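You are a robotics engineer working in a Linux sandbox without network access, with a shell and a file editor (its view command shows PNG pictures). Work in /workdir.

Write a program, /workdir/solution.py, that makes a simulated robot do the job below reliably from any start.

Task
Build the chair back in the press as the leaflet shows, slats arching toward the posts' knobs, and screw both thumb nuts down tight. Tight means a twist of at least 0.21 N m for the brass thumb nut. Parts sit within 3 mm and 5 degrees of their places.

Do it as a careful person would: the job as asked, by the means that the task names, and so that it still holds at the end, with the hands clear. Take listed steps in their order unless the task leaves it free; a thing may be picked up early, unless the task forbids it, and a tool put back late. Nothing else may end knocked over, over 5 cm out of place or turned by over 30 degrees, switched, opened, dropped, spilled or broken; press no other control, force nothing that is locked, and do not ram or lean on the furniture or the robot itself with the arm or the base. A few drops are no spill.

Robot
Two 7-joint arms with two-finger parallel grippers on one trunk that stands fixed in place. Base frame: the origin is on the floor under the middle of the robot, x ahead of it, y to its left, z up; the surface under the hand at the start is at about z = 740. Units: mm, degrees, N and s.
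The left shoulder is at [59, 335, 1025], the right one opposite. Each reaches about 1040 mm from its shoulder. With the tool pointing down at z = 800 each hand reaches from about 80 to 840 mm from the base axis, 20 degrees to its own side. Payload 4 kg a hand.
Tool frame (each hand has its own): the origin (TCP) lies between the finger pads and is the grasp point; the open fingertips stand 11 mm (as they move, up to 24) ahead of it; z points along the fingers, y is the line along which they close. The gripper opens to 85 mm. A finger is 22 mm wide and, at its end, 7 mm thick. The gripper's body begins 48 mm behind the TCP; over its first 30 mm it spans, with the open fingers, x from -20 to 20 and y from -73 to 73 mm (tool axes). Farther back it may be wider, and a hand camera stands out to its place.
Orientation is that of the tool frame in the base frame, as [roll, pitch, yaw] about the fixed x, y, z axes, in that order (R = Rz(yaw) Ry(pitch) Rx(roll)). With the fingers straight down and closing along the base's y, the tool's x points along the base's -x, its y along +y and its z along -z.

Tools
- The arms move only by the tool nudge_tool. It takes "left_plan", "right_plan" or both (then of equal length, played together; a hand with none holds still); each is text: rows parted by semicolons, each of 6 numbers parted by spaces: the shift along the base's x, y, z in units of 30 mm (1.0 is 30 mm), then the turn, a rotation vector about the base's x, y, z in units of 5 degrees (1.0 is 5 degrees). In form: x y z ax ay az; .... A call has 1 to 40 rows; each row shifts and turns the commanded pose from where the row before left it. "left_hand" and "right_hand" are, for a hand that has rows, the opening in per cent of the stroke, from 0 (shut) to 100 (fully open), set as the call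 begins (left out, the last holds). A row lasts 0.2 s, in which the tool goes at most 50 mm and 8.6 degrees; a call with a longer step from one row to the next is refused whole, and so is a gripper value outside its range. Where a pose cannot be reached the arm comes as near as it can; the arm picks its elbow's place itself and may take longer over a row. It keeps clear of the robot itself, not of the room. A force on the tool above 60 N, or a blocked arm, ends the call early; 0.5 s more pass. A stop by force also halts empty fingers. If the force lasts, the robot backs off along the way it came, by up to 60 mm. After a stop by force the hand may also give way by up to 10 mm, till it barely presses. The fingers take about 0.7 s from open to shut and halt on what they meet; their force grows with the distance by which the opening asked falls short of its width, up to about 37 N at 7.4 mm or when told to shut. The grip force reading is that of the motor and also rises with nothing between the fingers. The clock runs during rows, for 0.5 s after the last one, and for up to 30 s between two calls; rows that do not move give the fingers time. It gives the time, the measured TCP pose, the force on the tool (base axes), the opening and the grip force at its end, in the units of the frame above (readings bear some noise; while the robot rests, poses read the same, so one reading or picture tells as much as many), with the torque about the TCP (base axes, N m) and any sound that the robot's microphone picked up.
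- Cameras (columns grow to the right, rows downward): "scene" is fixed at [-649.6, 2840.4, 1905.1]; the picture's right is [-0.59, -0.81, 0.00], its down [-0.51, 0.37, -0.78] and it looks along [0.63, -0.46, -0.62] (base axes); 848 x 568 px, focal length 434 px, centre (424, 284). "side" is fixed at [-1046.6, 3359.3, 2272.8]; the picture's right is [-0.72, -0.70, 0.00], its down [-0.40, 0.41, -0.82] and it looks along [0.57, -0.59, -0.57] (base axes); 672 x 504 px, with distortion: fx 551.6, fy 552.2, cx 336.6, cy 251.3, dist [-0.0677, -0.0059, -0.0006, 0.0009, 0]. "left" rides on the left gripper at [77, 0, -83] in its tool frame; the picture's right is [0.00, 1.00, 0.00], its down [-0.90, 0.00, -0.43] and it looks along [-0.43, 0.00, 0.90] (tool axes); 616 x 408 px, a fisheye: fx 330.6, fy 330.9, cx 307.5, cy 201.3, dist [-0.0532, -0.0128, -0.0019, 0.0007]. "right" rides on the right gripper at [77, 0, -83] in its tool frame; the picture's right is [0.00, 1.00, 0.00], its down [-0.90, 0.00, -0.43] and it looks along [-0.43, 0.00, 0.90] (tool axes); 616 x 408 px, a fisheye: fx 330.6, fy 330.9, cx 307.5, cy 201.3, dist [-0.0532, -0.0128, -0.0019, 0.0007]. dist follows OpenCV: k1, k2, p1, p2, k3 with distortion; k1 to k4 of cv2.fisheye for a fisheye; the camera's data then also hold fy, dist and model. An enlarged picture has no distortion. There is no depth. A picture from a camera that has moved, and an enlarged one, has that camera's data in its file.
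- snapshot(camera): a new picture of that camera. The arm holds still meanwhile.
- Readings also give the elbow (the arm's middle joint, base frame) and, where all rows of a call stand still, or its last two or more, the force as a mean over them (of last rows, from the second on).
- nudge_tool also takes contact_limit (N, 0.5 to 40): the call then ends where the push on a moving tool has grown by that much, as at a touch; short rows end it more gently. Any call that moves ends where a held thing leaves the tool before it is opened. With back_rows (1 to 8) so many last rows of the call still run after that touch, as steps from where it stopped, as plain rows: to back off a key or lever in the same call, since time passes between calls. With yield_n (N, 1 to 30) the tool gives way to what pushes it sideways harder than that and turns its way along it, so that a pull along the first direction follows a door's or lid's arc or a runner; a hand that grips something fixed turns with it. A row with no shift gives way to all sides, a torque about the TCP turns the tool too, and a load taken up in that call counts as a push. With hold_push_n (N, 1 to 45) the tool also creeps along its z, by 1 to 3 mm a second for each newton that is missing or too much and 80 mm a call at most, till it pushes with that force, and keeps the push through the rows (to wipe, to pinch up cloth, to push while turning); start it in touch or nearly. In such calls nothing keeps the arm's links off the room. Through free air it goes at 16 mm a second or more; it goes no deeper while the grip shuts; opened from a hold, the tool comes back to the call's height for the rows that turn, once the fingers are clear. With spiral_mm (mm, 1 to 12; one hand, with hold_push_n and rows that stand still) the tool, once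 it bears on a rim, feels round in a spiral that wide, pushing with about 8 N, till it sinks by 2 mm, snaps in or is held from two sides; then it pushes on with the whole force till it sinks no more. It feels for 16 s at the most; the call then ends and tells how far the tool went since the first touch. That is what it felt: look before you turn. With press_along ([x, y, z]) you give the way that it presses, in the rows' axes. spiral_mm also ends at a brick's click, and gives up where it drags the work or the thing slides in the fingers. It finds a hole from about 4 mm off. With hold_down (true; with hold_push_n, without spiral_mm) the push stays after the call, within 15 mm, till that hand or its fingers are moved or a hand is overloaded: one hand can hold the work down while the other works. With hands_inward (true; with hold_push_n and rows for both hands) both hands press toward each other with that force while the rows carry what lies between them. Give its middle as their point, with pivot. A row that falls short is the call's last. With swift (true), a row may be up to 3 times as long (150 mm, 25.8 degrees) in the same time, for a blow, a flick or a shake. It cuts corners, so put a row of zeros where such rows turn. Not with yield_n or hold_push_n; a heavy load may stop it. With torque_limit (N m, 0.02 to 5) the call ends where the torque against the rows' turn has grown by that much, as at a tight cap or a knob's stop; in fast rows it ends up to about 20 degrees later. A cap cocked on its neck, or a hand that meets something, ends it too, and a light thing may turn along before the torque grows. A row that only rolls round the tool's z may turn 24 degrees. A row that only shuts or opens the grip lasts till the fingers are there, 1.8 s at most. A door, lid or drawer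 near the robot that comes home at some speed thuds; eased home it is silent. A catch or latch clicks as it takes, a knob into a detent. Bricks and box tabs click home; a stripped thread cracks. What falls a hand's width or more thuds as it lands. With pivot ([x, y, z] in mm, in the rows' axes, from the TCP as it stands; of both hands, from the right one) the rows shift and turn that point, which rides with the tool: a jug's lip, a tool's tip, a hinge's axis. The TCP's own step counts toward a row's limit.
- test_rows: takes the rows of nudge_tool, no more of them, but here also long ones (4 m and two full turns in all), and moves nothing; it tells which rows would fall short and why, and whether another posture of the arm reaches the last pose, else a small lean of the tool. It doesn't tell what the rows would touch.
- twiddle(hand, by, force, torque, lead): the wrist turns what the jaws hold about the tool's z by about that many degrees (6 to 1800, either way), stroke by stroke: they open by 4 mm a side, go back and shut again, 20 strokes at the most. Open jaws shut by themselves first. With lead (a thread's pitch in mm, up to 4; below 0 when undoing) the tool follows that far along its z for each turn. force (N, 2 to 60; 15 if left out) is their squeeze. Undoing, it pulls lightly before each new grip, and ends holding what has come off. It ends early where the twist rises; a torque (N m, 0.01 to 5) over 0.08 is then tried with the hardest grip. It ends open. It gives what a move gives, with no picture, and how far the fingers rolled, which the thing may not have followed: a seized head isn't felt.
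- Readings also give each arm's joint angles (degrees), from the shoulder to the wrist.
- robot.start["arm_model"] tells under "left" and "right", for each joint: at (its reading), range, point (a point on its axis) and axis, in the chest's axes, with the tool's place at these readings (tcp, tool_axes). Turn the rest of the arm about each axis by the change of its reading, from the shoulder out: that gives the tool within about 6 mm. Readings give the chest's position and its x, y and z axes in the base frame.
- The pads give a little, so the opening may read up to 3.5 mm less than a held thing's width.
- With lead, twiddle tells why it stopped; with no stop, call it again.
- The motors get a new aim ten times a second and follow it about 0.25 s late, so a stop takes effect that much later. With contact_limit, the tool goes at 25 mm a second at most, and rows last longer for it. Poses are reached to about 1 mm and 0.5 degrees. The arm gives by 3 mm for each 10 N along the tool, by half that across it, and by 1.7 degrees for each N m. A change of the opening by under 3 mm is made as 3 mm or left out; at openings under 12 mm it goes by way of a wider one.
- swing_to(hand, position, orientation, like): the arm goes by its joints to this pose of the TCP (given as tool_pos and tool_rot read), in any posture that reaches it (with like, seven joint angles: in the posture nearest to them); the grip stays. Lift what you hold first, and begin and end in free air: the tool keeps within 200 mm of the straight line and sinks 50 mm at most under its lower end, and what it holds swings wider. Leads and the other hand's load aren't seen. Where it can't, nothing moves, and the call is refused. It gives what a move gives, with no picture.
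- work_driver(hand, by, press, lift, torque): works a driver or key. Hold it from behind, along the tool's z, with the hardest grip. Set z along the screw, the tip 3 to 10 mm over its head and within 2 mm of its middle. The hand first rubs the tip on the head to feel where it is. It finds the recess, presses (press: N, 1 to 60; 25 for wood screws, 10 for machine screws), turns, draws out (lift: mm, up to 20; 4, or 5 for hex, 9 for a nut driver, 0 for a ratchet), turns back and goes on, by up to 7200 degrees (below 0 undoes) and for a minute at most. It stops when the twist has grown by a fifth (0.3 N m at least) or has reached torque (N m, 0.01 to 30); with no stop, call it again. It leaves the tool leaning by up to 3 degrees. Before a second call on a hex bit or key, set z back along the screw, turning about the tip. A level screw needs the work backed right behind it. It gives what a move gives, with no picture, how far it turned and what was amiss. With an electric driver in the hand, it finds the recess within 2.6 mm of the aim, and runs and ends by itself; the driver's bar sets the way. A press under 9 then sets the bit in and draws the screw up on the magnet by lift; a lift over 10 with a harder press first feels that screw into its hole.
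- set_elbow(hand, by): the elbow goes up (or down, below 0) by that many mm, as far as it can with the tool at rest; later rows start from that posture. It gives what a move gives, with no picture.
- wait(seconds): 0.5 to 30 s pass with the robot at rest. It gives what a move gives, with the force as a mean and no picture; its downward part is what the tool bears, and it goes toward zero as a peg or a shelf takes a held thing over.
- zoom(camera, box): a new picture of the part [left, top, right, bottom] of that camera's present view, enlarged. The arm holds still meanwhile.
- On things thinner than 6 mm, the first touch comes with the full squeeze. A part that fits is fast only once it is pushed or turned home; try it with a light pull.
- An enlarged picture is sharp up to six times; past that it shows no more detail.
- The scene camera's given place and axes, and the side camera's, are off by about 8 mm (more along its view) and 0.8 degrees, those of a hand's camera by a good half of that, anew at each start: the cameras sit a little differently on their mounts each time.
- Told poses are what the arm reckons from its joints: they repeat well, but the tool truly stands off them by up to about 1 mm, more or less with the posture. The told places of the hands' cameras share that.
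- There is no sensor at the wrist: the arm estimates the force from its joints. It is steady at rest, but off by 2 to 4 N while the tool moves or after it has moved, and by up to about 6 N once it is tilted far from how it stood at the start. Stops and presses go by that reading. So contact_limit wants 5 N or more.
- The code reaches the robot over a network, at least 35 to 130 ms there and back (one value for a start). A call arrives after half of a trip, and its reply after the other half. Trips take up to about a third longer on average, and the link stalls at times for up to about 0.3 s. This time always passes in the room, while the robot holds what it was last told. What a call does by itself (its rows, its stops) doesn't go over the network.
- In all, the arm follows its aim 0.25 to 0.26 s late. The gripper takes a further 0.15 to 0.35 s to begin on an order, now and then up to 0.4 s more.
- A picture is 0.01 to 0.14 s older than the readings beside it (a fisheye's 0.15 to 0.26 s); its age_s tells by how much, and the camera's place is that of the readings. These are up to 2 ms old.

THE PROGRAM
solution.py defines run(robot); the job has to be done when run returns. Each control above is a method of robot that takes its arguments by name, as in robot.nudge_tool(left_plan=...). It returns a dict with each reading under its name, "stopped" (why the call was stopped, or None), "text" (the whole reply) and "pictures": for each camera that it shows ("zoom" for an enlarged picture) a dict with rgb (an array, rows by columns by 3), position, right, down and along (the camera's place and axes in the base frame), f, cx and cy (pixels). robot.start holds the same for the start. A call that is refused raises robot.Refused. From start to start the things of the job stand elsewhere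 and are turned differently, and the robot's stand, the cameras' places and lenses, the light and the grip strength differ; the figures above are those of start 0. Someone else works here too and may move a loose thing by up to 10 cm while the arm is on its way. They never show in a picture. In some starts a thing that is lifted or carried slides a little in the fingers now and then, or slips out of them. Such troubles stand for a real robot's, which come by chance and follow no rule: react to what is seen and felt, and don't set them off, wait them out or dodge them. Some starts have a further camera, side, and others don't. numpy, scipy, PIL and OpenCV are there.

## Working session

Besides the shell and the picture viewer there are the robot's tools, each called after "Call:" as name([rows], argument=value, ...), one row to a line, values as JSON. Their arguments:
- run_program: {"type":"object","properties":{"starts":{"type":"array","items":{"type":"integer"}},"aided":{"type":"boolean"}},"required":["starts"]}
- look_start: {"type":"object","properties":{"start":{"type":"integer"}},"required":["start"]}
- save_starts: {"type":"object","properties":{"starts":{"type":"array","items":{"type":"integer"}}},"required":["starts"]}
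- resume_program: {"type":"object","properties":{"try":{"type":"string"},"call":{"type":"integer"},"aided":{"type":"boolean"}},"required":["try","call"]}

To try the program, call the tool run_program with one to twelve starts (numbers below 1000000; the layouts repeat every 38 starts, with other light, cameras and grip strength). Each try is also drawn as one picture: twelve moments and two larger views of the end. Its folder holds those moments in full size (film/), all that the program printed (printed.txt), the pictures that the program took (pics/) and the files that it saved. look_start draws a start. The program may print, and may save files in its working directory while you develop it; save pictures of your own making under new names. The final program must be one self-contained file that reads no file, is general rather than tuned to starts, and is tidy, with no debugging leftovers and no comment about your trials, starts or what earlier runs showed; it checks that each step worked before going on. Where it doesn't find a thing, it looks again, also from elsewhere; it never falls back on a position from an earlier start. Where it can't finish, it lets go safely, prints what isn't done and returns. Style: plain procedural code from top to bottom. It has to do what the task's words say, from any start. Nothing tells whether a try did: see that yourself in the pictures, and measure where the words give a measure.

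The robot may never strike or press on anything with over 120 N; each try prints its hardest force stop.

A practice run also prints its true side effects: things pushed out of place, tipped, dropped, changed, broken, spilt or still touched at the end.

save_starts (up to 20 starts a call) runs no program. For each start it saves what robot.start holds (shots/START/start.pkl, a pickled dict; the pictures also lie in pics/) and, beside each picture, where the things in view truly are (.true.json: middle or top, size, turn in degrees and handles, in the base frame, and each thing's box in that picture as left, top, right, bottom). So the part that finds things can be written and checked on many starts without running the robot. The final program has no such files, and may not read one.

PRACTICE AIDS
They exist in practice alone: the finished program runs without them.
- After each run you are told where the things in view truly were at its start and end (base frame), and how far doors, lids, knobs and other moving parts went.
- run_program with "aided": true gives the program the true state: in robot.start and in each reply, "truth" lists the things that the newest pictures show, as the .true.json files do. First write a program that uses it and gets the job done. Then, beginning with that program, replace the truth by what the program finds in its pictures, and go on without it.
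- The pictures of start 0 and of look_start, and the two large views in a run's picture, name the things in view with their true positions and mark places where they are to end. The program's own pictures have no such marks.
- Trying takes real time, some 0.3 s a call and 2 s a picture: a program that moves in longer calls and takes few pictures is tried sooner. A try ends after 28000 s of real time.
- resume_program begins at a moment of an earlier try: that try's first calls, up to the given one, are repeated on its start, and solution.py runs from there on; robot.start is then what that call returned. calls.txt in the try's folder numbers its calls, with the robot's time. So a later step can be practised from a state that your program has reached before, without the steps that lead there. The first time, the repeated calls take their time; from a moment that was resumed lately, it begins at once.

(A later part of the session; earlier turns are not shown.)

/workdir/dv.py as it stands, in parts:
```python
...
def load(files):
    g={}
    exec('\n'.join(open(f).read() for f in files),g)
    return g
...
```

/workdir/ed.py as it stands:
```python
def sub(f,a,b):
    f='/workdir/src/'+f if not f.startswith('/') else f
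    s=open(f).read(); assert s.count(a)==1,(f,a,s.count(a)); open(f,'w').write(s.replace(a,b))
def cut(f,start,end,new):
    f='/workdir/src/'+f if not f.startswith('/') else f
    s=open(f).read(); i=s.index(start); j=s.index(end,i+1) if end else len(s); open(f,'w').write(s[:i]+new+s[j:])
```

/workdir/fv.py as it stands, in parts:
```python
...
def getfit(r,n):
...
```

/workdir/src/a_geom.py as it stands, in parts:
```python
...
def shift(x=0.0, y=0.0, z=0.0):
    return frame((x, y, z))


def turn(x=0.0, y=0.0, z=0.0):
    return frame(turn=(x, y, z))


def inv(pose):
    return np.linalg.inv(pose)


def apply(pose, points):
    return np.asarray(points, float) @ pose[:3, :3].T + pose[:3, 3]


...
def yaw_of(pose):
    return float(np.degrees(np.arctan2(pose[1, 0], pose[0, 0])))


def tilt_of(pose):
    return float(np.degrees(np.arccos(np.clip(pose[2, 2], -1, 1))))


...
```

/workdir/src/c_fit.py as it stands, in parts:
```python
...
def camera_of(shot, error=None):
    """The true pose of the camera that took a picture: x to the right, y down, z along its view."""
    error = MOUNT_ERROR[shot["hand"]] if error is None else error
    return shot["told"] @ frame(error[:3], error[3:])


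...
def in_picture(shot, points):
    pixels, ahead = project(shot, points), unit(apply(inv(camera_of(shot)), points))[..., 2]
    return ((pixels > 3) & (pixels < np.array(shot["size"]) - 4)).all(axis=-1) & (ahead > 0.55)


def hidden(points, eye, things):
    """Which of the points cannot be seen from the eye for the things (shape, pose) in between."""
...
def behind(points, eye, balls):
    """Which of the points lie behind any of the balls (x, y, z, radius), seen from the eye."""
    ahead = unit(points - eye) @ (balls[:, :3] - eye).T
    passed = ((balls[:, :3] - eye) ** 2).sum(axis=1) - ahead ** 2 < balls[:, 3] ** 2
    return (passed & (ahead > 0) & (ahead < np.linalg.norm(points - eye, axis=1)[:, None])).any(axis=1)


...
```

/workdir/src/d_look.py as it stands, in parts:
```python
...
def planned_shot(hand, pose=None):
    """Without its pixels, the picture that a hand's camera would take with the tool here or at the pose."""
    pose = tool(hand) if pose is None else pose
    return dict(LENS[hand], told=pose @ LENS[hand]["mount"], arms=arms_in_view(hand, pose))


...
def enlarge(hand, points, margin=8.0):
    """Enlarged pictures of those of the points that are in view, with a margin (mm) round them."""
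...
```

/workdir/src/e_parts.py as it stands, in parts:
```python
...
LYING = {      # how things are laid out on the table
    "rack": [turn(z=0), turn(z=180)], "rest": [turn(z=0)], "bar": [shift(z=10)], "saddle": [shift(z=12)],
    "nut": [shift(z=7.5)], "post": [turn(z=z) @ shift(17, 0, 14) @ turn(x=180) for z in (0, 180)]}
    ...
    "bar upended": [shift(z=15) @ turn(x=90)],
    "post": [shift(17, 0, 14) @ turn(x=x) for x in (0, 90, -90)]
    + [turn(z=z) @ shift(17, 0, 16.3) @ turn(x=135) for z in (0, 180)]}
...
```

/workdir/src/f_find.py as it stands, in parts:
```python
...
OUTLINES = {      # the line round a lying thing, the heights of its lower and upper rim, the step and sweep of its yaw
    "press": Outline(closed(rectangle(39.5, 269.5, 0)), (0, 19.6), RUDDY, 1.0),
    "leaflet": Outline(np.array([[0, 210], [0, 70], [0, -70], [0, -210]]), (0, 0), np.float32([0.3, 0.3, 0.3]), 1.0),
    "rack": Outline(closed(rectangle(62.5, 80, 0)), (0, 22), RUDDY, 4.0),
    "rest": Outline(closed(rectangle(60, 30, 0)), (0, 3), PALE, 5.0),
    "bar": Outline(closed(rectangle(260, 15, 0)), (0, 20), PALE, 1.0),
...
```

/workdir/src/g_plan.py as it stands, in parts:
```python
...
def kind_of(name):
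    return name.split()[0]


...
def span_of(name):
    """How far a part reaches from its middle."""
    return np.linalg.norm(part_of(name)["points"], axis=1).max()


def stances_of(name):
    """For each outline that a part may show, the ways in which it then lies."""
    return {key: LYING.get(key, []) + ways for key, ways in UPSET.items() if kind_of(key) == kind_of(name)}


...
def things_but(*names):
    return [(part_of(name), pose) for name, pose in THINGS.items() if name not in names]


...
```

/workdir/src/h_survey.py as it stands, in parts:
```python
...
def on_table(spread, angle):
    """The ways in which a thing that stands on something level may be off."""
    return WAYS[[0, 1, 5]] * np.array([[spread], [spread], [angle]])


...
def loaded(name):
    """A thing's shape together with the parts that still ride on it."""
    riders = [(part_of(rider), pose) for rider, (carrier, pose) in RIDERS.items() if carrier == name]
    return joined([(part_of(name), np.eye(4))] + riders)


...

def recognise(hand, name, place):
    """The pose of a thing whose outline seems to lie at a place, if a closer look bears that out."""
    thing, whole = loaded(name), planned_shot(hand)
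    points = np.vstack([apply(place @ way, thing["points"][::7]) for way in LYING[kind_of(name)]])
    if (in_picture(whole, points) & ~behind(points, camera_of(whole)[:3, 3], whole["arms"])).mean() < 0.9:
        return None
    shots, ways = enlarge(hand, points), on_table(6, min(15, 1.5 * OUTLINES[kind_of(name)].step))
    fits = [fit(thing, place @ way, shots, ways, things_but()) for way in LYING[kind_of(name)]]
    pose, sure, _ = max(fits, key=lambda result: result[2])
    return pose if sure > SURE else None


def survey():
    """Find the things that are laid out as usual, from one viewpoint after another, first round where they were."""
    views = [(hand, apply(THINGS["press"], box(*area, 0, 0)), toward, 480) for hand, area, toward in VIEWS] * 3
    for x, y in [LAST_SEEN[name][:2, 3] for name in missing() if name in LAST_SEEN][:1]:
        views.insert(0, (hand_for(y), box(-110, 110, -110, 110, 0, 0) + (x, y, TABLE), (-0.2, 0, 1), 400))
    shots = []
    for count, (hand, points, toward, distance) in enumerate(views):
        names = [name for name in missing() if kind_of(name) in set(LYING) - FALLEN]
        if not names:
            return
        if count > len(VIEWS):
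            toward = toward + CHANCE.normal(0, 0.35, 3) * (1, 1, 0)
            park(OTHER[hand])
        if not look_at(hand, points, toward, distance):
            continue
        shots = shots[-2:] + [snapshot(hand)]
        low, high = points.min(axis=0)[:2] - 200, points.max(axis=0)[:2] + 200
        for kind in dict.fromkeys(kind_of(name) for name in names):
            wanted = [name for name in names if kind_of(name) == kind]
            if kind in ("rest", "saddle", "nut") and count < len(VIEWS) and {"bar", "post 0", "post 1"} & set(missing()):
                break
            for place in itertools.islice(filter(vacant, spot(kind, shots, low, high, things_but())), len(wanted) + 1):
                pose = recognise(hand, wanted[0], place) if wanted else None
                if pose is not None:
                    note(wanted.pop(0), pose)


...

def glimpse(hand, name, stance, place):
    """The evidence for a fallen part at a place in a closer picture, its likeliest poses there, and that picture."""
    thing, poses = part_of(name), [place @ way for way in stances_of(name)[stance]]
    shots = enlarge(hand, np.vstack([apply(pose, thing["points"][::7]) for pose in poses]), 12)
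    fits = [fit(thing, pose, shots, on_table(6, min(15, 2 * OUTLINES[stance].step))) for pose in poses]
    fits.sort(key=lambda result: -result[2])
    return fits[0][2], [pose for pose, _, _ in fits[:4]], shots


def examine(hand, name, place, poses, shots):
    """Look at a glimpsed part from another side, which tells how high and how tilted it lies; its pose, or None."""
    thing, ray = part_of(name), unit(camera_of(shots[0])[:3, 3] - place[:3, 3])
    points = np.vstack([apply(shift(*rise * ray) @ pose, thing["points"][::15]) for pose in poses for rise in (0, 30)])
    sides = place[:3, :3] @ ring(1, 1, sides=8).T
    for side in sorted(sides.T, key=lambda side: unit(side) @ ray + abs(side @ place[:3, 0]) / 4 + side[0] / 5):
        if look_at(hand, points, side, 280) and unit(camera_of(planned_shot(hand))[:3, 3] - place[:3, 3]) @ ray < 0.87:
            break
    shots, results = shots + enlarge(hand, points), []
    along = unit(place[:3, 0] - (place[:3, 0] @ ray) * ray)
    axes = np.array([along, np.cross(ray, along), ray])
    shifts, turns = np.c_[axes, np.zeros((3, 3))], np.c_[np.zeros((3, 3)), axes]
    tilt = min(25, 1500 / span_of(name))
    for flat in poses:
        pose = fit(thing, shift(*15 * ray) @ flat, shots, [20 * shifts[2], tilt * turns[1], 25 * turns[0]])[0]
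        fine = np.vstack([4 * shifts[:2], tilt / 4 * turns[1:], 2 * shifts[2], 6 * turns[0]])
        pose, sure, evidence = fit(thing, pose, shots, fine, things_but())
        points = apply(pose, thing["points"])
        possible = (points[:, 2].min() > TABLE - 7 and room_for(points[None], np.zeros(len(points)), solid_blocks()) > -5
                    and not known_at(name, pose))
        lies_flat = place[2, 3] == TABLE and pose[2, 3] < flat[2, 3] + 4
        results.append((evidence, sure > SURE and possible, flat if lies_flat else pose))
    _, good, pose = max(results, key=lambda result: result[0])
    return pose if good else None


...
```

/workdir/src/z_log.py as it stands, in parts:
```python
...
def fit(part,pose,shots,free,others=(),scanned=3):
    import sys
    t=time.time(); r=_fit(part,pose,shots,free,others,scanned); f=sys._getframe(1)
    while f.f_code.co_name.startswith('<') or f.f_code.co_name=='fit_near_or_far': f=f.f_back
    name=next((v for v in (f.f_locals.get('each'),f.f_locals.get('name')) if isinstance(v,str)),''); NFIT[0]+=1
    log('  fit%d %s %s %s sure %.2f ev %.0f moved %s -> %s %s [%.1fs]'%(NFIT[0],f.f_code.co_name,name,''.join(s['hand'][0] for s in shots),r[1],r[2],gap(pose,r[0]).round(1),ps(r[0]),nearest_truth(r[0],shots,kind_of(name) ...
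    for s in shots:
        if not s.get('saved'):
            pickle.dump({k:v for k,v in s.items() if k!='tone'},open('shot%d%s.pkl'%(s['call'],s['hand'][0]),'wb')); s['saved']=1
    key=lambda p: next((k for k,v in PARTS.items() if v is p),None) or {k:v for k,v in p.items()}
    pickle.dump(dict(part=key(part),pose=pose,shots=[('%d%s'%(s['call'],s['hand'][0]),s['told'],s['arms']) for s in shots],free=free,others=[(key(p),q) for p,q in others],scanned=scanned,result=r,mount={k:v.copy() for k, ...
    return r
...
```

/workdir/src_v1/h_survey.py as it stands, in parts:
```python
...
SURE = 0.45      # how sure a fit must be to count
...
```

```bash
cd /workdir && ls shots | sort -n | tr '\n' ' '; python3 - <<'E'
import json,glob,os
for d in sorted(glob.glob('shots/*'),key=lambda s:int(s.split('/')[1])):
    seen={}
    for f in glob.glob(d+'/pics/*.true.json'):
        j=json.load(open(f))
        items=j if isinstance(j,list) else j.get('things',j)
        for t in items:
            if 'post' in t['name']: seen[tuple(t['centre'])]=(t['yaw'],t['tilt'])
    print(d,[(k[:2],v) for k,v in seen.items()])
E
```

```text
0 1 2 3 4 5 6 7 8 9 10 11 12 13 14 15 16 17 18 19 20 21 22 23 24 25 26 27 28 29 30 31 32 33 34 35 36 37 38 39 shots/0 [((361.0, -34.0), (-92.0, 0)), ((419.0, 93.0), (-89.0, 180))]
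shots/1 [((561.0, -47.0), (-90.0, 0)), ((624.0, -101.0), (-91.0, 180))]
shots/2 [((465.0, -40.0), (95.0, 0)), ((573.0, -22.0), (-89.0, 180))]
shots/3 [((454.0, 49.0), (-96.0, 0)), ((523.0, -13.0), (-91.0, 180))]
shots/4 [((485.0, -1.0), (-88.0, 0)), ((593.0, -47.0), (-91.0, 180))]
shots/5 [((468.0, -48.0), (-91.0, 0)), ((528.0, -47.0), (-90.0, 180))]
shots/6 [((398.0, -19.0), (-85.0, 0)), ((488.0, -65.0), (-94.0, 180))]
shots/7 [((513.0, -23.0), (-89.0, 0)), ((583.0, -66.0), (-85.0, 180))]
shots/8 [((370.0, -21.0), (-88.0, 0)), ((440.0, -75.0), (-89.0, 180))]
shots/9 [((376.0, -82.0), (-91.0, 0)), ((480.0, 5.0), (-80.0, 180))]
shots/10 [((390.0, 56.0), (91.0, 0)), ((486.0, 24.0), (-90.0, 180))]
shots/11 [((530.0, 37.0), (-89.0, 0)), ((611.0, 39.0), (-90.0, 180))]
shots/12 [((399.0, -7.0), (97.0, 0)), ((486.0, -4.0), (-91.0, 180))]
shots/13 [((353.0, -40.0), (83.0, 0)), ((432.0, -39.0), (-90.0, 180))]
shots/14 [((463.0, 65.0), (-84.0, 0)), ((533.0, -20.0), (-91.0, 180))]
shots/15 [((504.0, -17.0), (89.0, 0)), ((571.0, -143.0), (-96.0, 180))]
shots/16 [((344.0, -65.0), (-95.0, 0)), ((422.0, -13.0), (-91.0, 180))]
shots/17 [((354.0, -54.0), (-83.0, 0)), ((429.0, -67.0), (-91.0, 180))]
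shots/18 [((503.0, -14.0), (-88.0, 0)), ((565.0, -34.0), (-93.0, 180))]
shots/19 [((342.0, 73.0), (-85.0, 0)), ((428.0, 3.0), (-90.0, 180))]
shots/20 [((493.0, 83.0), (-89.0, 0)), ((575.0, 72.0), (-94.0, 180))]
shots/21 [((449.0, 257.0), (83.0, 0)), ((530.0, -8.0), (-89.0, 180))]
shots/22 [((370.0, 18.0), (-89.0, 0)), ((420.0, -26.0), (-90.0, 180))]
shots/23 [((497.0, -13.0), (-89.0, 0)), ((581.0, -29.0), (-98.0, 180))]
shots/24 [((353.0, -105.0), (-87.0, 0)), ((463.0, 51.0), (-90.0, 180))]
shots/25 [((466.0, 49.0), (-91.0, 0)), ((551.0, -101.0), (-79.0, 180))]
shots/26 [((478.0, 70.0), (-88.0, 0)), ((565.0, -39.0), (-90.0, 180))]
shots/27 [((455.0, 35.0), (-98.0, 0)), ((552.0, -75.0), (-92.0, 180))]
shots/28 [((452.0, -19.0), (-85.0, 0)), ((535.0, 27.0), (-91.0, 180))]
shots/29 [((358.0, -81.0), (-86.0, 0)), ((428.0, -42.0), (-87.0, 180))]
shots/30 [((388.0, -138.0), (-89.0, 0)), ((462.0, -42.0), (-87.0, 180))]
shots/31 [((350.0, 60.0), (-92.0, 0)), ((424.0, -77.0), (-88.0, 180))]
shots/32 [((397.0, -119.0), (-92.0, 0)), ((460.0, -44.0), (-90.0, 180))]
shots/33 [((446.0, -88.0), (-95.0, 0)), ((542.0, -61.0), (-92.0, 180))]
shots/34 [((462.0, 22.0), (-94.0, 0)), ((521.0, -8.0), (-90.0, 180))]
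shots/35 [((443.0, -17.0), (100.0, 0)), ((542.0, -32.0), (-90.0, 180))]
shots/36 [((391.0, 113.0), (-95.0, 0)), ((468.0, 45.0), (-91.0, 180))]
shots/37 [((456.0, 91.0), (-90.0, 0)), ((513.0, -40.0), (-90.0, 180))]
shots/38 [((361.0, -34.0), (-92.0, 0)), ((419.0, 93.0), (-89.0, 180))]
shots/39 [((561.0, -47.0), (-90.0, 0)), ((624.0, -101.0), (-91.0, 180))]
```

```bash
cd /workdir && grep -v '^   #' runs/042_start73/log.txt | cut -c1-190 | grep -v look_round | grep -v '^ route' | tail -n +100 | head -60
```

```text
  fit107 glimpse post 1 l sure 0.12 ev -60 moved [ 4.2 -1.   0.   0.   0.  -0.5] -> (614.8 23.1 754.0 y88.3 t180.0) true post d[72.8 55.1  0. ] y-90.0 t180 [0.0s]
  fit108 glimpse post 1 l sure 0.09 ev -56 moved [ 4.   1.4  0.  -0.  -0.  -0.5] -> (613.8 -8.4 754.0 y-91.7 t180.0) true post d[71.8 23.6  0. ] y-90.0 t180 [0.0s]
  fit109 glimpse post 1 l sure 0.05 ev -123 moved [ 4.2 -1.   0.   0.   0.  -0.5] -> (614.7 23.1 754.0 y88.3 t0.0) true post d[72.7 55.1  0. ] y-90.0 t180 [0.1s]
  fit110 glimpse post 1 l sure 0.13 ev -57 moved [ 4.3  2.3  0.  -0.  -0.  -0.5] -> (614.8 26.4 754.0 y88.3 t90.0) true post d[72.8 58.4  0. ] y-90.0 t180 [0.0s]
  fit111 glimpse post 1 l sure 0.13 ev -57 moved [ 4.3  2.3  0.   0.   0.  -0.5] -> (614.8 26.4 754.0 y88.3 t90.0) true post d[72.8 58.4  0. ] y-90.0 t180 [0.0s]
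  fit112 glimpse post 1 l sure 0.07 ev -2 moved [-2.9  2.1  0.   0.  -0.  -0.5] -> (607.7 26.3 756.3 y88.3 t135.0) true post d[65.7 58.3  2.3] y-90.0 t180 [0.0s]
  fit113 glimpse post 1 l sure 0.08 ev 1 moved [-3.3 -3.   0.  -0.  -0.  -0.5] -> (606.5 -12.9 756.3 y-91.7 t135.0) true post d[64.5 19.1  2.3] y-90.0 t180 [0.0s]
  fit114 glimpse post 1 l sure 0.20 ev 7 moved [-2.3  3.4  0.   0.  -0.  -1.7] -> (575.4 -81.5 754.0 y-91.7 t180.0) true post d[ 33.4 -49.5   0. ] y-90.0 t180 [0.0s]
  fit115 glimpse post 1 l sure 0.12 ev 1 moved [-1.3  3.4  0.  -0.   0.  -1.7] -> (576.4 -47.4 754.0 y88.3 t180.0) true post d[ 34.4 -15.4   0. ] y-90.0 t180 [0.0s]
  fit116 glimpse post 1 l sure 0.10 ev -38 moved [-2.3  3.4  0.   0.   0.  -1.7] -> (575.4 -81.5 754.0 y-91.7 t0.0) true post d[ 33.4 -49.5   0. ] y-90.0 t180 [0.1s]
  fit117 glimpse post 1 l sure 0.22 ev 9 moved [-2.3  4.2  0.   0.   0.  -1.7] -> (575.4 -80.6 754.0 y-91.7 t90.0) true post d[ 33.4 -48.6   0. ] y-90.0 t180 [0.0s]
  fit118 glimpse post 1 l sure 0.22 ev 10 moved [-2.3  4.2  0.   0.   0.  -1.7] -> (575.4 -80.7 754.0 y-91.7 t90.0) true post d[ 33.4 -48.7   0. ] y-90.0 t180 [0.0s]
  fit119 glimpse post 1 l sure 0.15 ev 12 moved [-4.1  2.6  0.   0.   0.  -1.7] -> (573.6 -82.3 756.3 y-91.7 t135.0) true post d[ 31.6 -50.3   2.3] y-90.0 t180 [0.0s]
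  fit120 glimpse post 1 l sure 0.13 ev 9 moved [-3.1  2.7  0.  -0.   0.  -1.7] -> (574.6 -48.2 756.3 y88.3 t135.0) true post d[ 32.6 -16.2   2.3] y-90.0 t180 [0.0s]
  fit121 glimpse post 1 l sure 0.07 ev 1 moved [-0.6  2.5  0.   0.   0.  -1.7] -> (577.1 -22.4 754.0 y-91.7 t180.0) true post d[35.1  9.6  0. ] y-90.0 t180 [0.0s]
  fit122 glimpse post 1 l sure 0.08 ev 3 moved [ 0.3 -1.4  0.   0.   0.  -1.7] -> (578.0 7.7 754.0 y88.3 t180.0) true post d[36.  39.7  0. ] y-90.0 t180 [0.0s]
  fit123 glimpse post 1 l sure 0.04 ev -40 moved [-0.6  1.8  0.   0.   0.  -1.7] -> (577.1 -23.0 754.0 y-91.7 t0.0) true post d[35.1  9.   0. ] y-90.0 t180 [0.1s]
  fit124 glimpse post 1 l sure 0.09 ev 4 moved [-0.6  1.4  0.   0.   0.  -1.7] -> (577.1 -23.5 754.0 y-91.7 t90.0) true post d[35.1  8.5  0. ] y-90.0 t180 [0.0s]
  fit125 glimpse post 1 l sure 0.08 ev 2 moved [-0.5  4.3  0.   0.   0.  -1.7] -> (577.2 -20.6 754.0 y-91.7 t90.0) true post d[35.2 11.4  0. ] y-90.0 t180 [0.0s]
  fit126 glimpse post 1 l sure 0.07 ev 14 moved [-2.4  1.   0.   0.  -0.  -1.7] -> (575.3 -23.9 756.3 y-91.7 t135.0) true post d[33.3  8.1  2.3] y-90.0 t180 [0.0s]
  fit127 glimpse post 1 l sure 0.07 ev 21 moved [-1.4  1.   0.  -0.   0.  -1.7] -> (576.3 10.1 756.3 y88.3 t135.0) true post d[34.3 42.1  2.3] y-90.0 t180 [0.0s]
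  fit128 glimpse post 1 l sure 0.06 ev 9 moved [ 2.4 -2.3  0.   0.   0.  -1.7] -> (580.1 77.9 754.0 y-91.7 t180.0) true post d[ 38.1 109.9   0. ] y-90.0 t180 [0.0s]
  fit129 glimpse post 1 l sure 0.05 ev 18 moved [ 3.4 -1.4  0.  -0.   0.  -1.7] -> (581.1 112.8 754.0 y88.3 t180.0) true post d[ 39.1 144.8   0. ] y-90.0 t180 [0.0s]
  fit130 glimpse post 1 l sure 0.03 ev -44 moved [ 2.4 -0.8  0.   0.   0.  -1.7] -> (580.1 79.3 754.0 y-91.7 t0.0) true post d[ 38.1 111.3   0. ] y-90.0 t180 [0.1s]
  fit131 glimpse post 1 l sure 0.08 ev 14 moved [ 2.4 -2.   0.   0.   0.  -1.7] -> (580.1 78.1 754.0 y-91.7 t90.0) true post d[ 38.1 110.1   0. ] y-90.0 t180 [0.0s]
  fit132 glimpse post 1 l sure 0.08 ev 14 moved [ 2.4 -2.   0.   0.   0.  -1.7] -> (580.1 78.2 754.0 y-91.7 t90.0) true post d[ 38.1 110.2   0. ] y-90.0 t180 [0.0s]
  fit133 glimpse post 1 l sure 0.06 ev 9 moved [ 0.7  1.6  0.   0.  -0.  -1.7] -> (578.4 81.7 756.3 y-91.7 t135.0) true post d[ 36.4 113.7   2.3] y-90.0 t180 [0.0s]
  fit134 glimpse post 1 l sure 0.10 ev 19 moved [ 1.7 -0.6  0.  -0.   0.  -1.7] -> (579.4 113.5 756.3 y88.3 t135.0)  [0.0s]
 look_at left True cost 1.5 [10.2s]
  fit135 examine post 1 lll sure 0.12 ev -105 moved [ 1.9  0.8 19.7  0.  13.2 -0.5] -> (579.6 11.5 791.0 y87.9 t148.2) true post d[37.6 43.5 37. ] y-90.0 t180 [0.1s]
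  fit136 examine post 1 lll sure 0.07 ev -55 moved [-1.2  1.9  1.4  0.5  0.2  0.4] -> (578.4 13.4 792.4 y88.3 t148.4) true post d[36.4 45.4 38.4] y-90.0 t180 [0.1s]
  fit137 examine post 1 lll sure 0.23 ev 12 moved [ -1.6  -0.6 -16.4   0.2  -4.2   0.1] -> (575.1 -23.9 754.8 y-91.5 t139.2) true post d[33.1  8.1  0.8] y-90.0 t180 [0.1s]
  fit138 examine post 1 lll sure 0.06 ev 0 moved [ 0.8 -0.4 -1.  -0.2 -0.3 -0.2] -> (575.9 -24.3 753.8 y-91.7 t139.5) true post d[33.9  7.7 -0.2] y-90.0 t180 [0.1s]
  fit139 examine post 1 lll sure 0.27 ev -69 moved [ 1.3  0.5 14.  -0.4  9.9 -0.3] -> (579.9 -22.4 782.9 y-92.0 t80.1) true post d[37.9  9.6 28.9] y-90.0 t180 [0.1s]
  fit140 examine post 1 lll sure 0.09 ev -54 moved [-0.6 -0.5  0.5  0.1  0.9  0. ] -> (579.2 -22.9 783.3 y-92.0 t79.2) true post d[37.2  9.1 29.3] y-90.0 t180 [0.2s]
  fit141 examine post 1 lll sure 0.24 ev -32 moved [ 1.3  0.5 13.   0.   2.4 -0.1] -> (580.7 8.8 781.9 y88.2 t177.6) true post d[38.7 40.8 27.9] y-90.0 t180 [0.1s]
  fit142 examine post 1 lll sure 0.05 ev 18 moved [-0.6  1.   0.8  0.1 -0.2  0.1] -> (580.1 9.9 782.7 y88.3 t177.8) true post d[38.1 41.9 28.7] y-90.0 t180 [0.1s]
 examine none [13.4s]
 look_at left True cost 0.3 [6.3s]
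  fit143 examine post 1 lll sure 0.34 ev -34 moved [ 1.  -2.4 10.8 -2.5 -9.8 -2. ] -> (581.8 107.8 781.7 y86.2 t125.1) true post d[ 39.8 139.8  27.7] y-90.0 t180 [0.1s]
  fit144 examine post 1 lll sure 0.14 ev -17 moved [ 0.4  0.5 -0.   0.1  1.9 -0. ] -> (582.2 108.3 781.7 y86.2 t127.0) true post d[ 40.2 140.3  27.7] y-90.0 t180 [0.1s]
  fit145 examine post 1 lll sure 0.34 ev -9 moved [ 1.  -2.3 10.1  0.6  2.2  0.4] -> (583.5 107.2 778.6 y88.7 t177.7) true post d[ 41.5 139.2  24.6] y-90.0 t180 [0.1s]
  fit146 examine post 1 lll sure 0.20 ev 68 moved [-0.6 -1.6  0.4 -0.5  0.8 -0.4] -> (582.9 105.7 779.0 y88.3 t176.9) true post d[ 40.9 137.7  25. ] y-90.0 t180 [0.1s]
  fit147 examine post 1 lll sure 0.26 ev -42 moved [ 1.  -2.3 10.   0.5  1.7  0.3] -> (582.5 72.6 778.6 y-91.4 t88.3) true post d[ 40.5 104.6  24.6] y-90.0 t180 [0.1s]
  fit148 examine post 1 lll sure 0.10 ev 22 moved [-0.4  4.8  0.3 -0.4  1.4 -0.3] -> (582.1 77.4 778.9 y-91.7 t86.9) true post d[ 40.1 109.4  24.9] y-90.0 t180 [0.2s]
  fit149 examine post 1 lll sure 0.25 ev -17 moved [ 1.  -2.3 10.1  0.5  1.7  0.3] -> (582.5 72.6 778.7 y-91.4 t91.7) true post d[ 40.5 104.6  24.7] y-90.0 t180 [0.1s]
  fit150 examine post 1 lll sure 0.19 ev 52 moved [-0.5  2.   0.3 -0.3  1.3 -0.3] -> (582.0 74.6 779.0 y-91.7 t93.0) true post d[ 40.  106.6  25. ] y-90.0 t180 [0.1s]
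 examine none [9.9s]
 look_at left True cost 0.3 [10.6s]
  fit151 examine post 1 lll sure 0.35 ev -28 moved [ -1.6  -3.2 -16.6   1.9  -8.8   1.5] -> (573.4 -82.7 754.3 y-90.0 t143.7) true post d[ 31.4 -50.7   0.3] y-90.0 t180 [0.1s]
  fit152 examine post 1 lll sure 0.22 ev 27 moved [-1.5 -2.1  1.6 -0.3  0.1 -0.3] -> (572.0 -84.7 756.0 y-90.3 t143.6) true post d[ 30.  -52.7   2. ] y-90.0 t180 [0.1s]
  fit153 examine post 1 lll sure 0.26 ev -39 moved [ 1.   2.  10.4 -0.4  3.1 -0.5] -> (577.8 -75.9 779.1 y-92.2 t93.1) true post d[ 35.8 -43.9  25.1] y-90.0 t180 [0.1s]
  fit154 examine post 1 lll sure 0.16 ev -32 moved [ 0.1  2.1  0.  -0.  -0.1 -0. ] -> (577.9 -73.9 779.1 y-92.3 t93.0) true post d[ 35.9 -41.9  25.1] y-90.0 t180 [0.1s]
  fit155 examine post 1 lll sure 0.23 ev -73 moved [ 1.   2.  10.4 -0.4  3.2 -0.6] -> (577.8 -75.9 779.0 y-92.3 t86.9) true post d[ 35.8 -43.9  25. ] y-90.0 t180 [0.1s]
  fit156 examine post 1 lll sure 0.11 ev -51 moved [-0.4 -1.1  0.4  0.2  0.   0.2] -> (577.4 -77.0 779.5 y-92.0 t86.8) true post d[ 35.4 -45.   25.5] y-90.0 t180 [0.1s]
  fit157 examine post 1 lll sure 0.26 ev -30 moved [  1.1   2.2  11.3   2.  -10.4   1.8] -> (577.1 -43.3 782.3 y90.3 t124.6) true post d[ 35.1 -11.3  28.3] y-90.0 t180 [0.1s]
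  fit158 examine post 1 lll sure 0.14 ev 7 moved [-0.9 -0.   0.8 -0.6 -1.2 -0.6] -> (576.2 -43.3 783.1 y89.7 t123.4) true post d[ 34.2 -11.3  29.1] y-90.0 t180 [0.1s]
 examine none [14.3s]
 look_at right True cost 0.2 [3.3s]
  fit159 glimpse post 1 r sure 0.20 ev -44 moved [-1.1  1.1  0.   0.   0.  -0.4] -> (611.9 -4.8 754.0 y88.3 t180.0) true post d[69.9 27.2  0. ] y-90.0 t180 [0.1s]
```

```bash
cd /workdir && cat fv.py; python3 fv.py 42:73:25r 42:73:44r 42:73:42r; grep -v '^   #' runs/042_start73/log.txt | cut -c1-190 | grep -E 'hunt|examine [n(]|===|!!'
```

```text
from dv import *
import numpy as np, cv2
g=env(); globals().update(g)
np.set_printoptions(precision=2,suppress=True,linewidth=170)
def rundir(r):
    return r if '/' in r else glob.glob('runs/%s_start%s'%(r.split(':')[0].zfill(3),r.split(':')[1]))[0]
_cache={}
def getfit(r,n):
    d=rundir(r); F=pickle.load(open(f'{d}/fit{n}.pkl','rb'))
    un=lambda p: PARTS[p] if isinstance(p,str) else p
    F['kind']=F['part'] if isinstance(F['part'],str) else None
    F['part']=un(F['part']); F['others']=[(un(p),q) for p,q in F['others']]
    sh=[]
    for c,told,arms in F['shots']:
        k=f'{d}/shot{c}.pkl'
        if k not in _cache:
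            if len(_cache)>40: _cache.clear()
            _cache[k]=retone(pickle.load(open(k,'rb')))
        sh.append(dict(_cache[k],told=told,arms=arms))
    F['shots']=sh; MOUNT_ERROR.update(F['mount']); return F
def refit(F): return fit(F['part'],F['pose'],F['shots'],F['free'],F['others'],F['scanned'])
def overlay(F,pose=None,width=0.35,gam=1.0):
    pose=F['result'][0] if pose is None else pose; ims=[]
    for s in F['shots']:
        im=(255*(s['rgb'][...,::-1]/255.)**gam).astype(np.uint8).copy()
        p=edge_profiles(F['part'],pose,s,F['others'],2.5)
        if p:
            way,w=pull_of(p,np.zeros(len(p['local'])),width)
            for u,k in zip(p['pixels'],w): cv2.circle(im,(int(u[0]*16),int(u[1]*16)),20,(255,0,0) if k>.6 else (0,200,0) if k>.3 else (0,0,255),-1,cv2.LINE_AA,4)
        ims.append(im)
    return ims
if __name__=='__main__':
    ims=[]
    for a in sys.argv[1:]:
        r,n=a.rsplit(':',1); raw=n.endswith('r'); F=getfit(r,n.rstrip('r')); ims+=[s['rgb'][...,::-1] for s in F['shots']] if raw else overlay(F)
    sheet(ims,min(3,len(ims)),sc=1 if len(ims)<7 else .8)
=== 0 built, at call 20 clock 15 real 36 missing ['rack', 'bar', 'post 0', 'post 1', 'rest', 'saddle 0', 'saddle 1', 'nut 0', 'nut 1']
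 examine none [13.4s]
 examine none [9.9s]
 examine none [14.3s]
 examine none [13.9s]
 examine none [12.0s]
 examine none [10.3s]
 examine none [11.9s]
 examine none [8.7s]
 examine none [7.2s]
 examine none [12.7s]
 examine (443.0 -15.6 754.0 y99.6 t180.0) [13.8s]
 hunt (443.0 -15.6 754.0 y99.6 t180.0) [256.4s]
=== end clock 264 real 498
```

View /workdir/v/a.png

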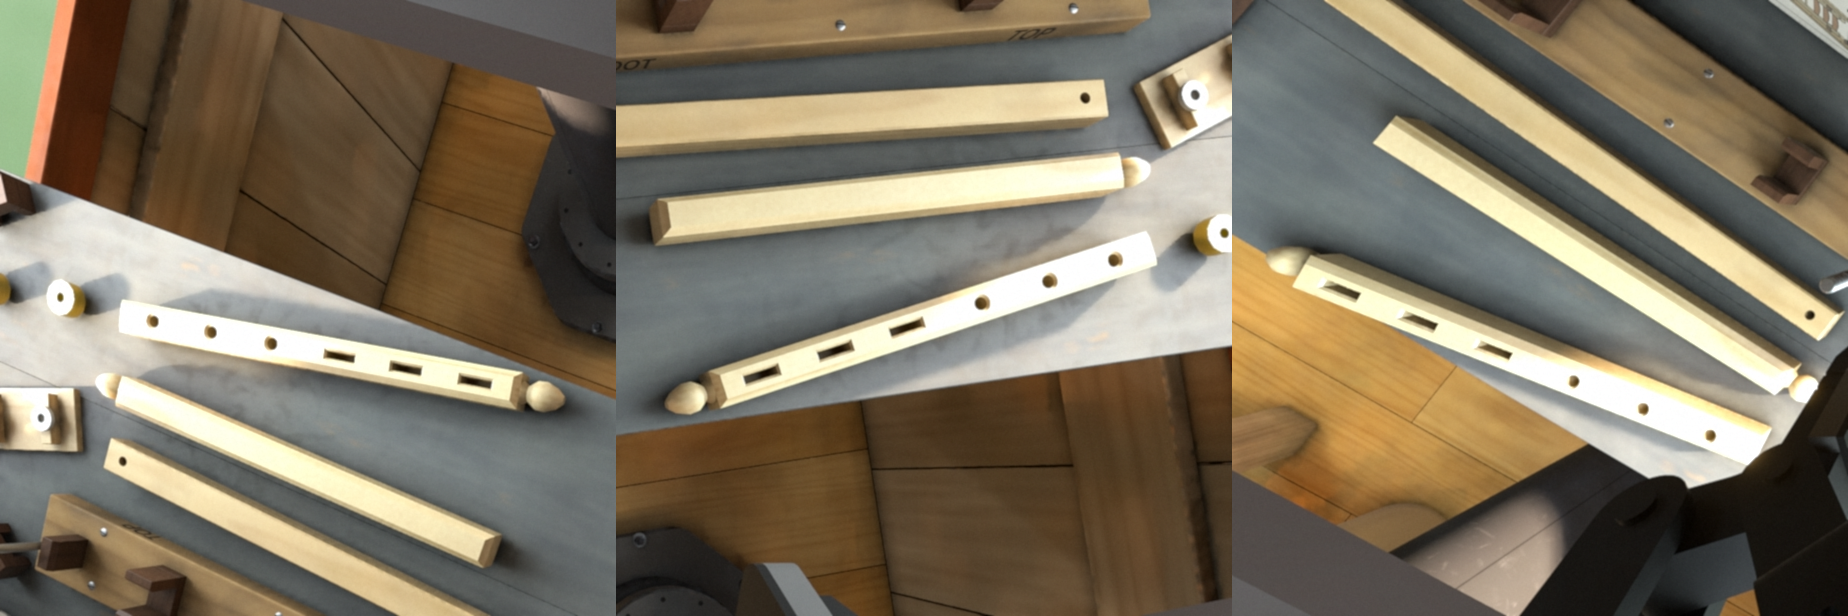

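```bash
cd /workdir && grep -n '"post"' src_bak3/e_parts.py; python3 fv.py 42:73:27r 42:73:27 42:73:36; grep -h "recognise" runs/03[5-8]_*/log.txt | awk '{k=$3; for(i=1;i<=NF;i++){if($i=="sure")s=$(i+1); if($i=="ev")e=$(i+1)}; t=($0 ~ /true/)?"T":"F"; d=0; if(match($0,/ d\[[^]]*\]/)){x=substr($0,RSTART+3,RLENGTH-4); split(x,a," "); d=sqrt(a[1]^2+a[2]^2)} else d=999; if(s>0.45 && (k=="saddle"||k=="nut")) print k,s,e,(d<5?"true":"FALSE")}' | sort -k1,1 -k3,3n | awk '{printf "%s %s %s %s; ", $1,$2,$3,$4} END{print ""}' | cut -c1-5000
```

```text
122:PARTS = {"fingers": make_fingers(), "press": make_press(), "post": make_post(), "rung": make_rung(), "slat": make_slat(),
129:    "nut": [shift(z=7.5)], "post": [turn(z=z) @ shift(17, 0, 14) @ turn(x=180) for z in (0, 180)]}
134:    "post": [turn(z=z) @ shift(17, 0, 14) for z in (0, 180)], "bar": []}
nut 0.52 31 true; nut 0.62 47 true; nut 0.72 49 true; nut 0.65 50 true; nut 0.65 52 true; nut 0.73 53 true; nut 0.69 54 true; nut 0.70 54 true; nut 0.68 55 true; nut 0.70 55 true; nut 0.73 57 true; nut 0.71 59 true; nut 0.72 60 true; nut 0.73 61 true; nut 0.89 61 true; nut 0.73 62 true; nut 0.71 63 true; nut 0.72 63 true; nut 0.77 63 true; nut 0.78 63 true; nut 0.72 64 true; nut 0.72 64 true; nut 0.73 64 true; nut 0.74 64 true; nut 0.76 64 true; nut 0.76 64 true; nut 0.76 65 true; nut 0.76 65 true; nut 0.77 65 true; nut 0.80 65 true; nut 0.73 66 true; nut 0.72 67 true; nut 0.74 67 true; nut 0.74 67 true; nut 0.77 67 true; nut 0.79 67 true; nut 0.75 68 true; nut 0.75 68 true; nut 0.76 68 true; nut 0.77 68 true; nut 0.78 68 true; nut 0.81 68 true; nut 0.75 69 true; nut 0.76 69 true; nut 0.78 69 true; nut 0.80 69 true; nut 0.78 70 true; nut 0.78 70 true; nut 0.80 70 true; nut 0.79 71 true; nut 0.81 72 true; nut 0.79 73 true; nut 0.81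 73 true; nut 0.82 74 true; saddle 0.48 24 true; saddle 0.48 35 true; saddle 0.58 38 true; saddle 0.59 38 true; saddle 0.51 39 true; saddle 0.52 39 true; saddle 0.60 39 true; saddle 0.54 40 true; saddle 0.61 40 true; saddle 0.56 42 true; saddle 0.77 42 true; saddle 0.81 42 true; saddle 0.68 43 true; saddle 0.54 44 true; saddle 0.58 44 true; saddle 0.82 44 true; saddle 0.50 45 true; saddle 0.67 45 true; saddle 0.65 46 true; saddle 0.62 47 true; saddle 0.64 47 true; saddle 0.59 48 true; saddle 0.55 49 true; saddle 0.59 49 true; saddle 0.70 49 true; saddle 0.62 50 true; saddle 0.66 50 true; saddle 0.61 51 true; saddle 0.63 53 true; saddle 0.70 53 true; saddle 0.76 53 true; saddle 0.59 54 true; saddle 0.67 54 true; saddle 0.67 54 true; saddle 0.66 55 true; saddle 0.71 55 true; saddle 0.70 56 true; saddle 0.73 56 true; saddle 0.67 57 true; saddle 0.67 57 true; saddle 0.72 57 true; saddle 0.72 58 true; saddle 0.74 59 true; saddle 0.70 60 true; saddle 0.84 60 true; saddle 0.70 61 true; saddle 0.74 61 true; saddle 0.76 62 true; saddle 0.75 63 true; saddle 0.79 63 true; saddle 0.74 64 true; saddle 0.86 68 true; 
```

View /workdir/v/a.png

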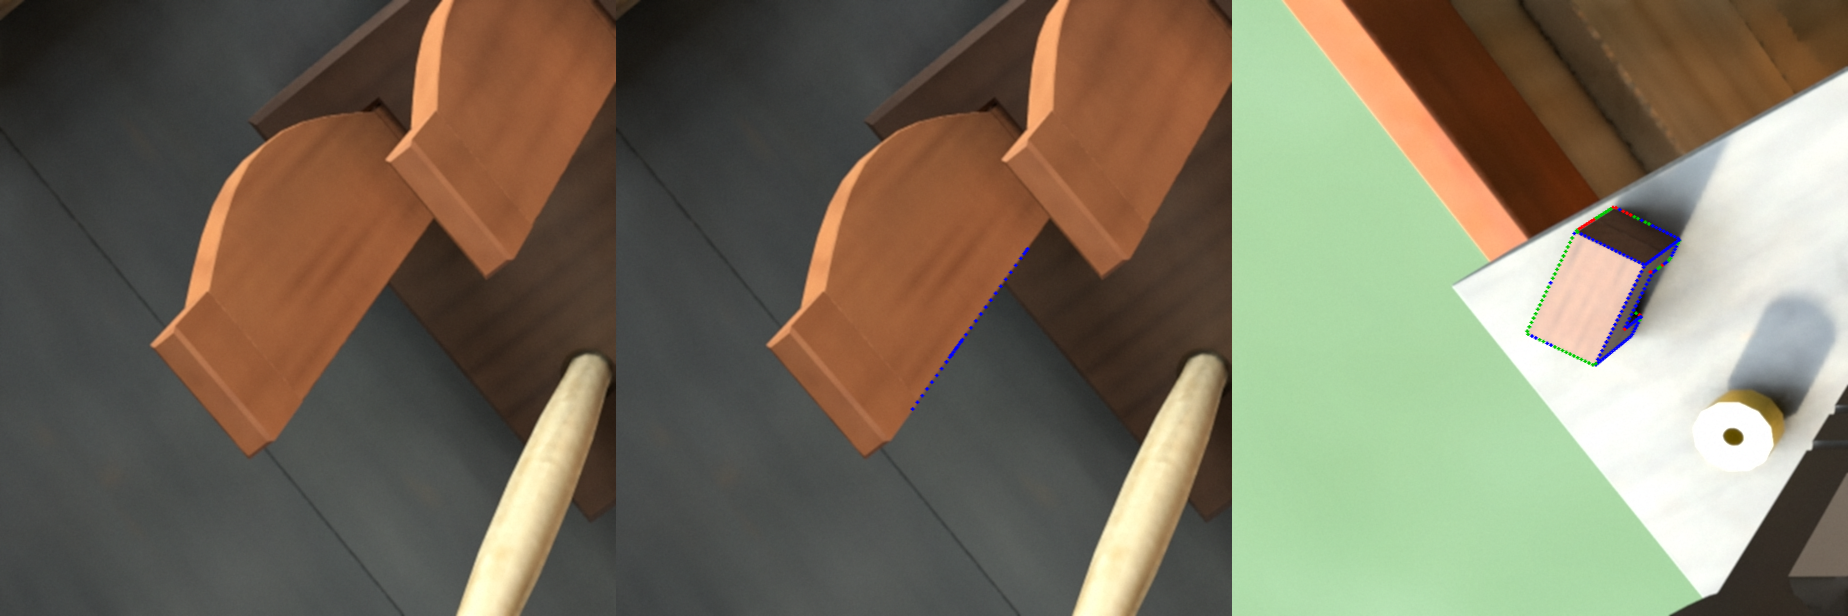

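```bash
cd /workdir && python3 - <<'E'
from ed import *
sub('e_parts.py','''"nut": [shift(z=7.5)], "post": [turn(z=z) @ shift(17, 0, 14) @ turn(x=180) for z in (0, 180)]}''','''"nut": [shift(z=7.5)], "post": [turn(z=z) @ shift(17, 0, 14) @ turn(x=x) for z in (0, 180) for x in (0, 180)]}''')
sub('e_parts.py','''"post": [shift(17, 0, 14) @ turn(x=x) for x in (0, 90, -90)]''','''"post": [shift(17, 0, 14) @ turn(x=x) for x in (90, -90)]''')
cut('h_survey.py','def recognise(','def survey(','''def fits_at(hand, name, stance, place, ways, others):
    """Closer pictures of a place where an outline was spotted, and fits of a thing that lies there in each of the ways.

    The best fit comes first. A long outline may be well off along its length."""
    thing, slide = loaded(name), 36 if span_of(name) > 150 else 6
    shots = enlarge(hand, np.vstack([apply(place @ way, thing["points"][::7]) for way in ways]), slide / 2 + 6)
    free = on_table(6, min(15, 2 * OUTLINES[stance].step))
    free[:2, :3] = slide * place[:3, 0], 6 * place[:3, 1]
    return shots, sorted((fit(thing, place @ way, shots, free, others) for way in ways), key=lambda result: -result[2])


def recognise(hand, name, place):
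    """The pose of a thing whose outline seems to lie at a place, if a closer look bears that out."""
    thing, whole, ways = loaded(name), planned_shot(hand), LYING[kind_of(name)]
    points = np.vstack([apply(place @ way, thing["points"][::7]) for way in ways])
    eye = camera_of(whole)[:3, 3]
    if (in_picture(whole, points) & ~behind(points, eye, whole["arms"])).mean() < 0.9:
        return None
    if hidden(points, eye, things_but()).mean() > 0.35:
        return None
    pose, sure, _ = fits_at(hand, name, kind_of(name), place, ways, things_but())[1][0]
    return pose if sure > SURE else None


''')
cut('h_survey.py','def glimpse(','def examine(','''def glimpse(hand, name, stance, place):
    """The evidence for a fallen part at a place in closer pictures, its likeliest poses there, and those pictures."""
    shots, fits = fits_at(hand, name, stance, place, stances_of(name)[stance], ())
    return fits[0][2], [pose for pose, _, _ in fits[:4]], shots


''')
sub('z_log.py',"while f.f_code.co_name.startswith('<') or f.f_code.co_name=='fit_near_or_far': f=f.f_back","while f.f_code.co_name.startswith('<') or f.f_code.co_name in('fit_near_or_far','fits_at'): f=f.f_back")
E
python3 mk.py; cat ed.py; cat > /tmp/t.py <<'E'
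import sys; sys.path.insert(0,'/workdir')
from fv import *
for n in (17,19,21,23,25,32,34,44,46,48,50,52,54,56):
    F=getfit('42:73',n); pose=F['pose']; place=pose@inv(shift(17,0,14)@turn(x=180))
    free=on_table(6,2.5); free[:2,:3]=36*place[:3,0],6*place[:3,1]
    r=sorted((fit(F['part'],place@w,F['shots'],free,F['others']) for w in LYING['post']),key=lambda r:-r[2])
    print(n,[('%.0f %.0f y%.0f t%.0f s%.2f e%.0f'%(*p[:2,3],yaw_of(p),tilt_of(p),s,e)) for p,s,e in r[:2]])
E
python3 /tmp/t.py
```

```text
def sub(f,a,b):
    f='/workdir/src/'+f if not f.startswith('/') else f
    s=open(f).read(); assert s.count(a)==1,(f,a,s.count(a)); open(f,'w').write(s.replace(a,b))
def cut(f,start,end,new):
    f='/workdir/src/'+f if not f.startswith('/') else f
    s=open(f).read(); i=s.index(start); j=s.index(end,i+1) if end else len(s); open(f,'w').write(s[:i]+new+s[j:])
17 ['542 -33 y-90 t180 s0.42 e49', '542 2 y90 t180 s0.36 e46']
19 ['443 -16 y100 t180 s0.40 e61', '449 -51 y-81 t180 s0.30 e28']
21 ['542 -32 y-90 t180 s0.67 e96', '542 -4 y90 t180 s0.38 e68']
23 ['443 -16 y99 t180 s0.52 e97', '448 -50 y-80 t180 s0.48 e77']
25 ['443 -17 y99 t180 s0.67 e100', '443 -17 y99 t0 s0.48 e79']
32 ['542 -34 y-90 t180 s0.38 e58', '542 0 y90 t180 s0.29 e33']
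34 ['443 -16 y100 t180 s0.49 e86', '443 -16 y100 t0 s0.34 e64']
44 ['443 -16 y100 t180 s0.68 e97', '443 -16 y100 t0 s0.53 e85']
46 ['443 -16 y100 t180 s0.60 e90', '443 -17 y100 t0 s0.46 e78']
48 ['444 -16 y100 t0 s0.45 e45', '438 15 y100 t180 s0.20 e-0']
50 ['443 -16 y100 t180 s0.57 e64', '443 -16 y100 t0 s0.47 e52']
52 ['444 -15 y100 t0 s0.27 e-14', '439 12 y100 t180 s0.11 e-32']
54 ['443 -15 y100 t180 s0.37 e26', '443 -15 y100 t0 s0.28 e-1']
56 ['443 -16 y99 t180 s0.69 e104', '443 -16 y99 t0 s0.53 e93']
```

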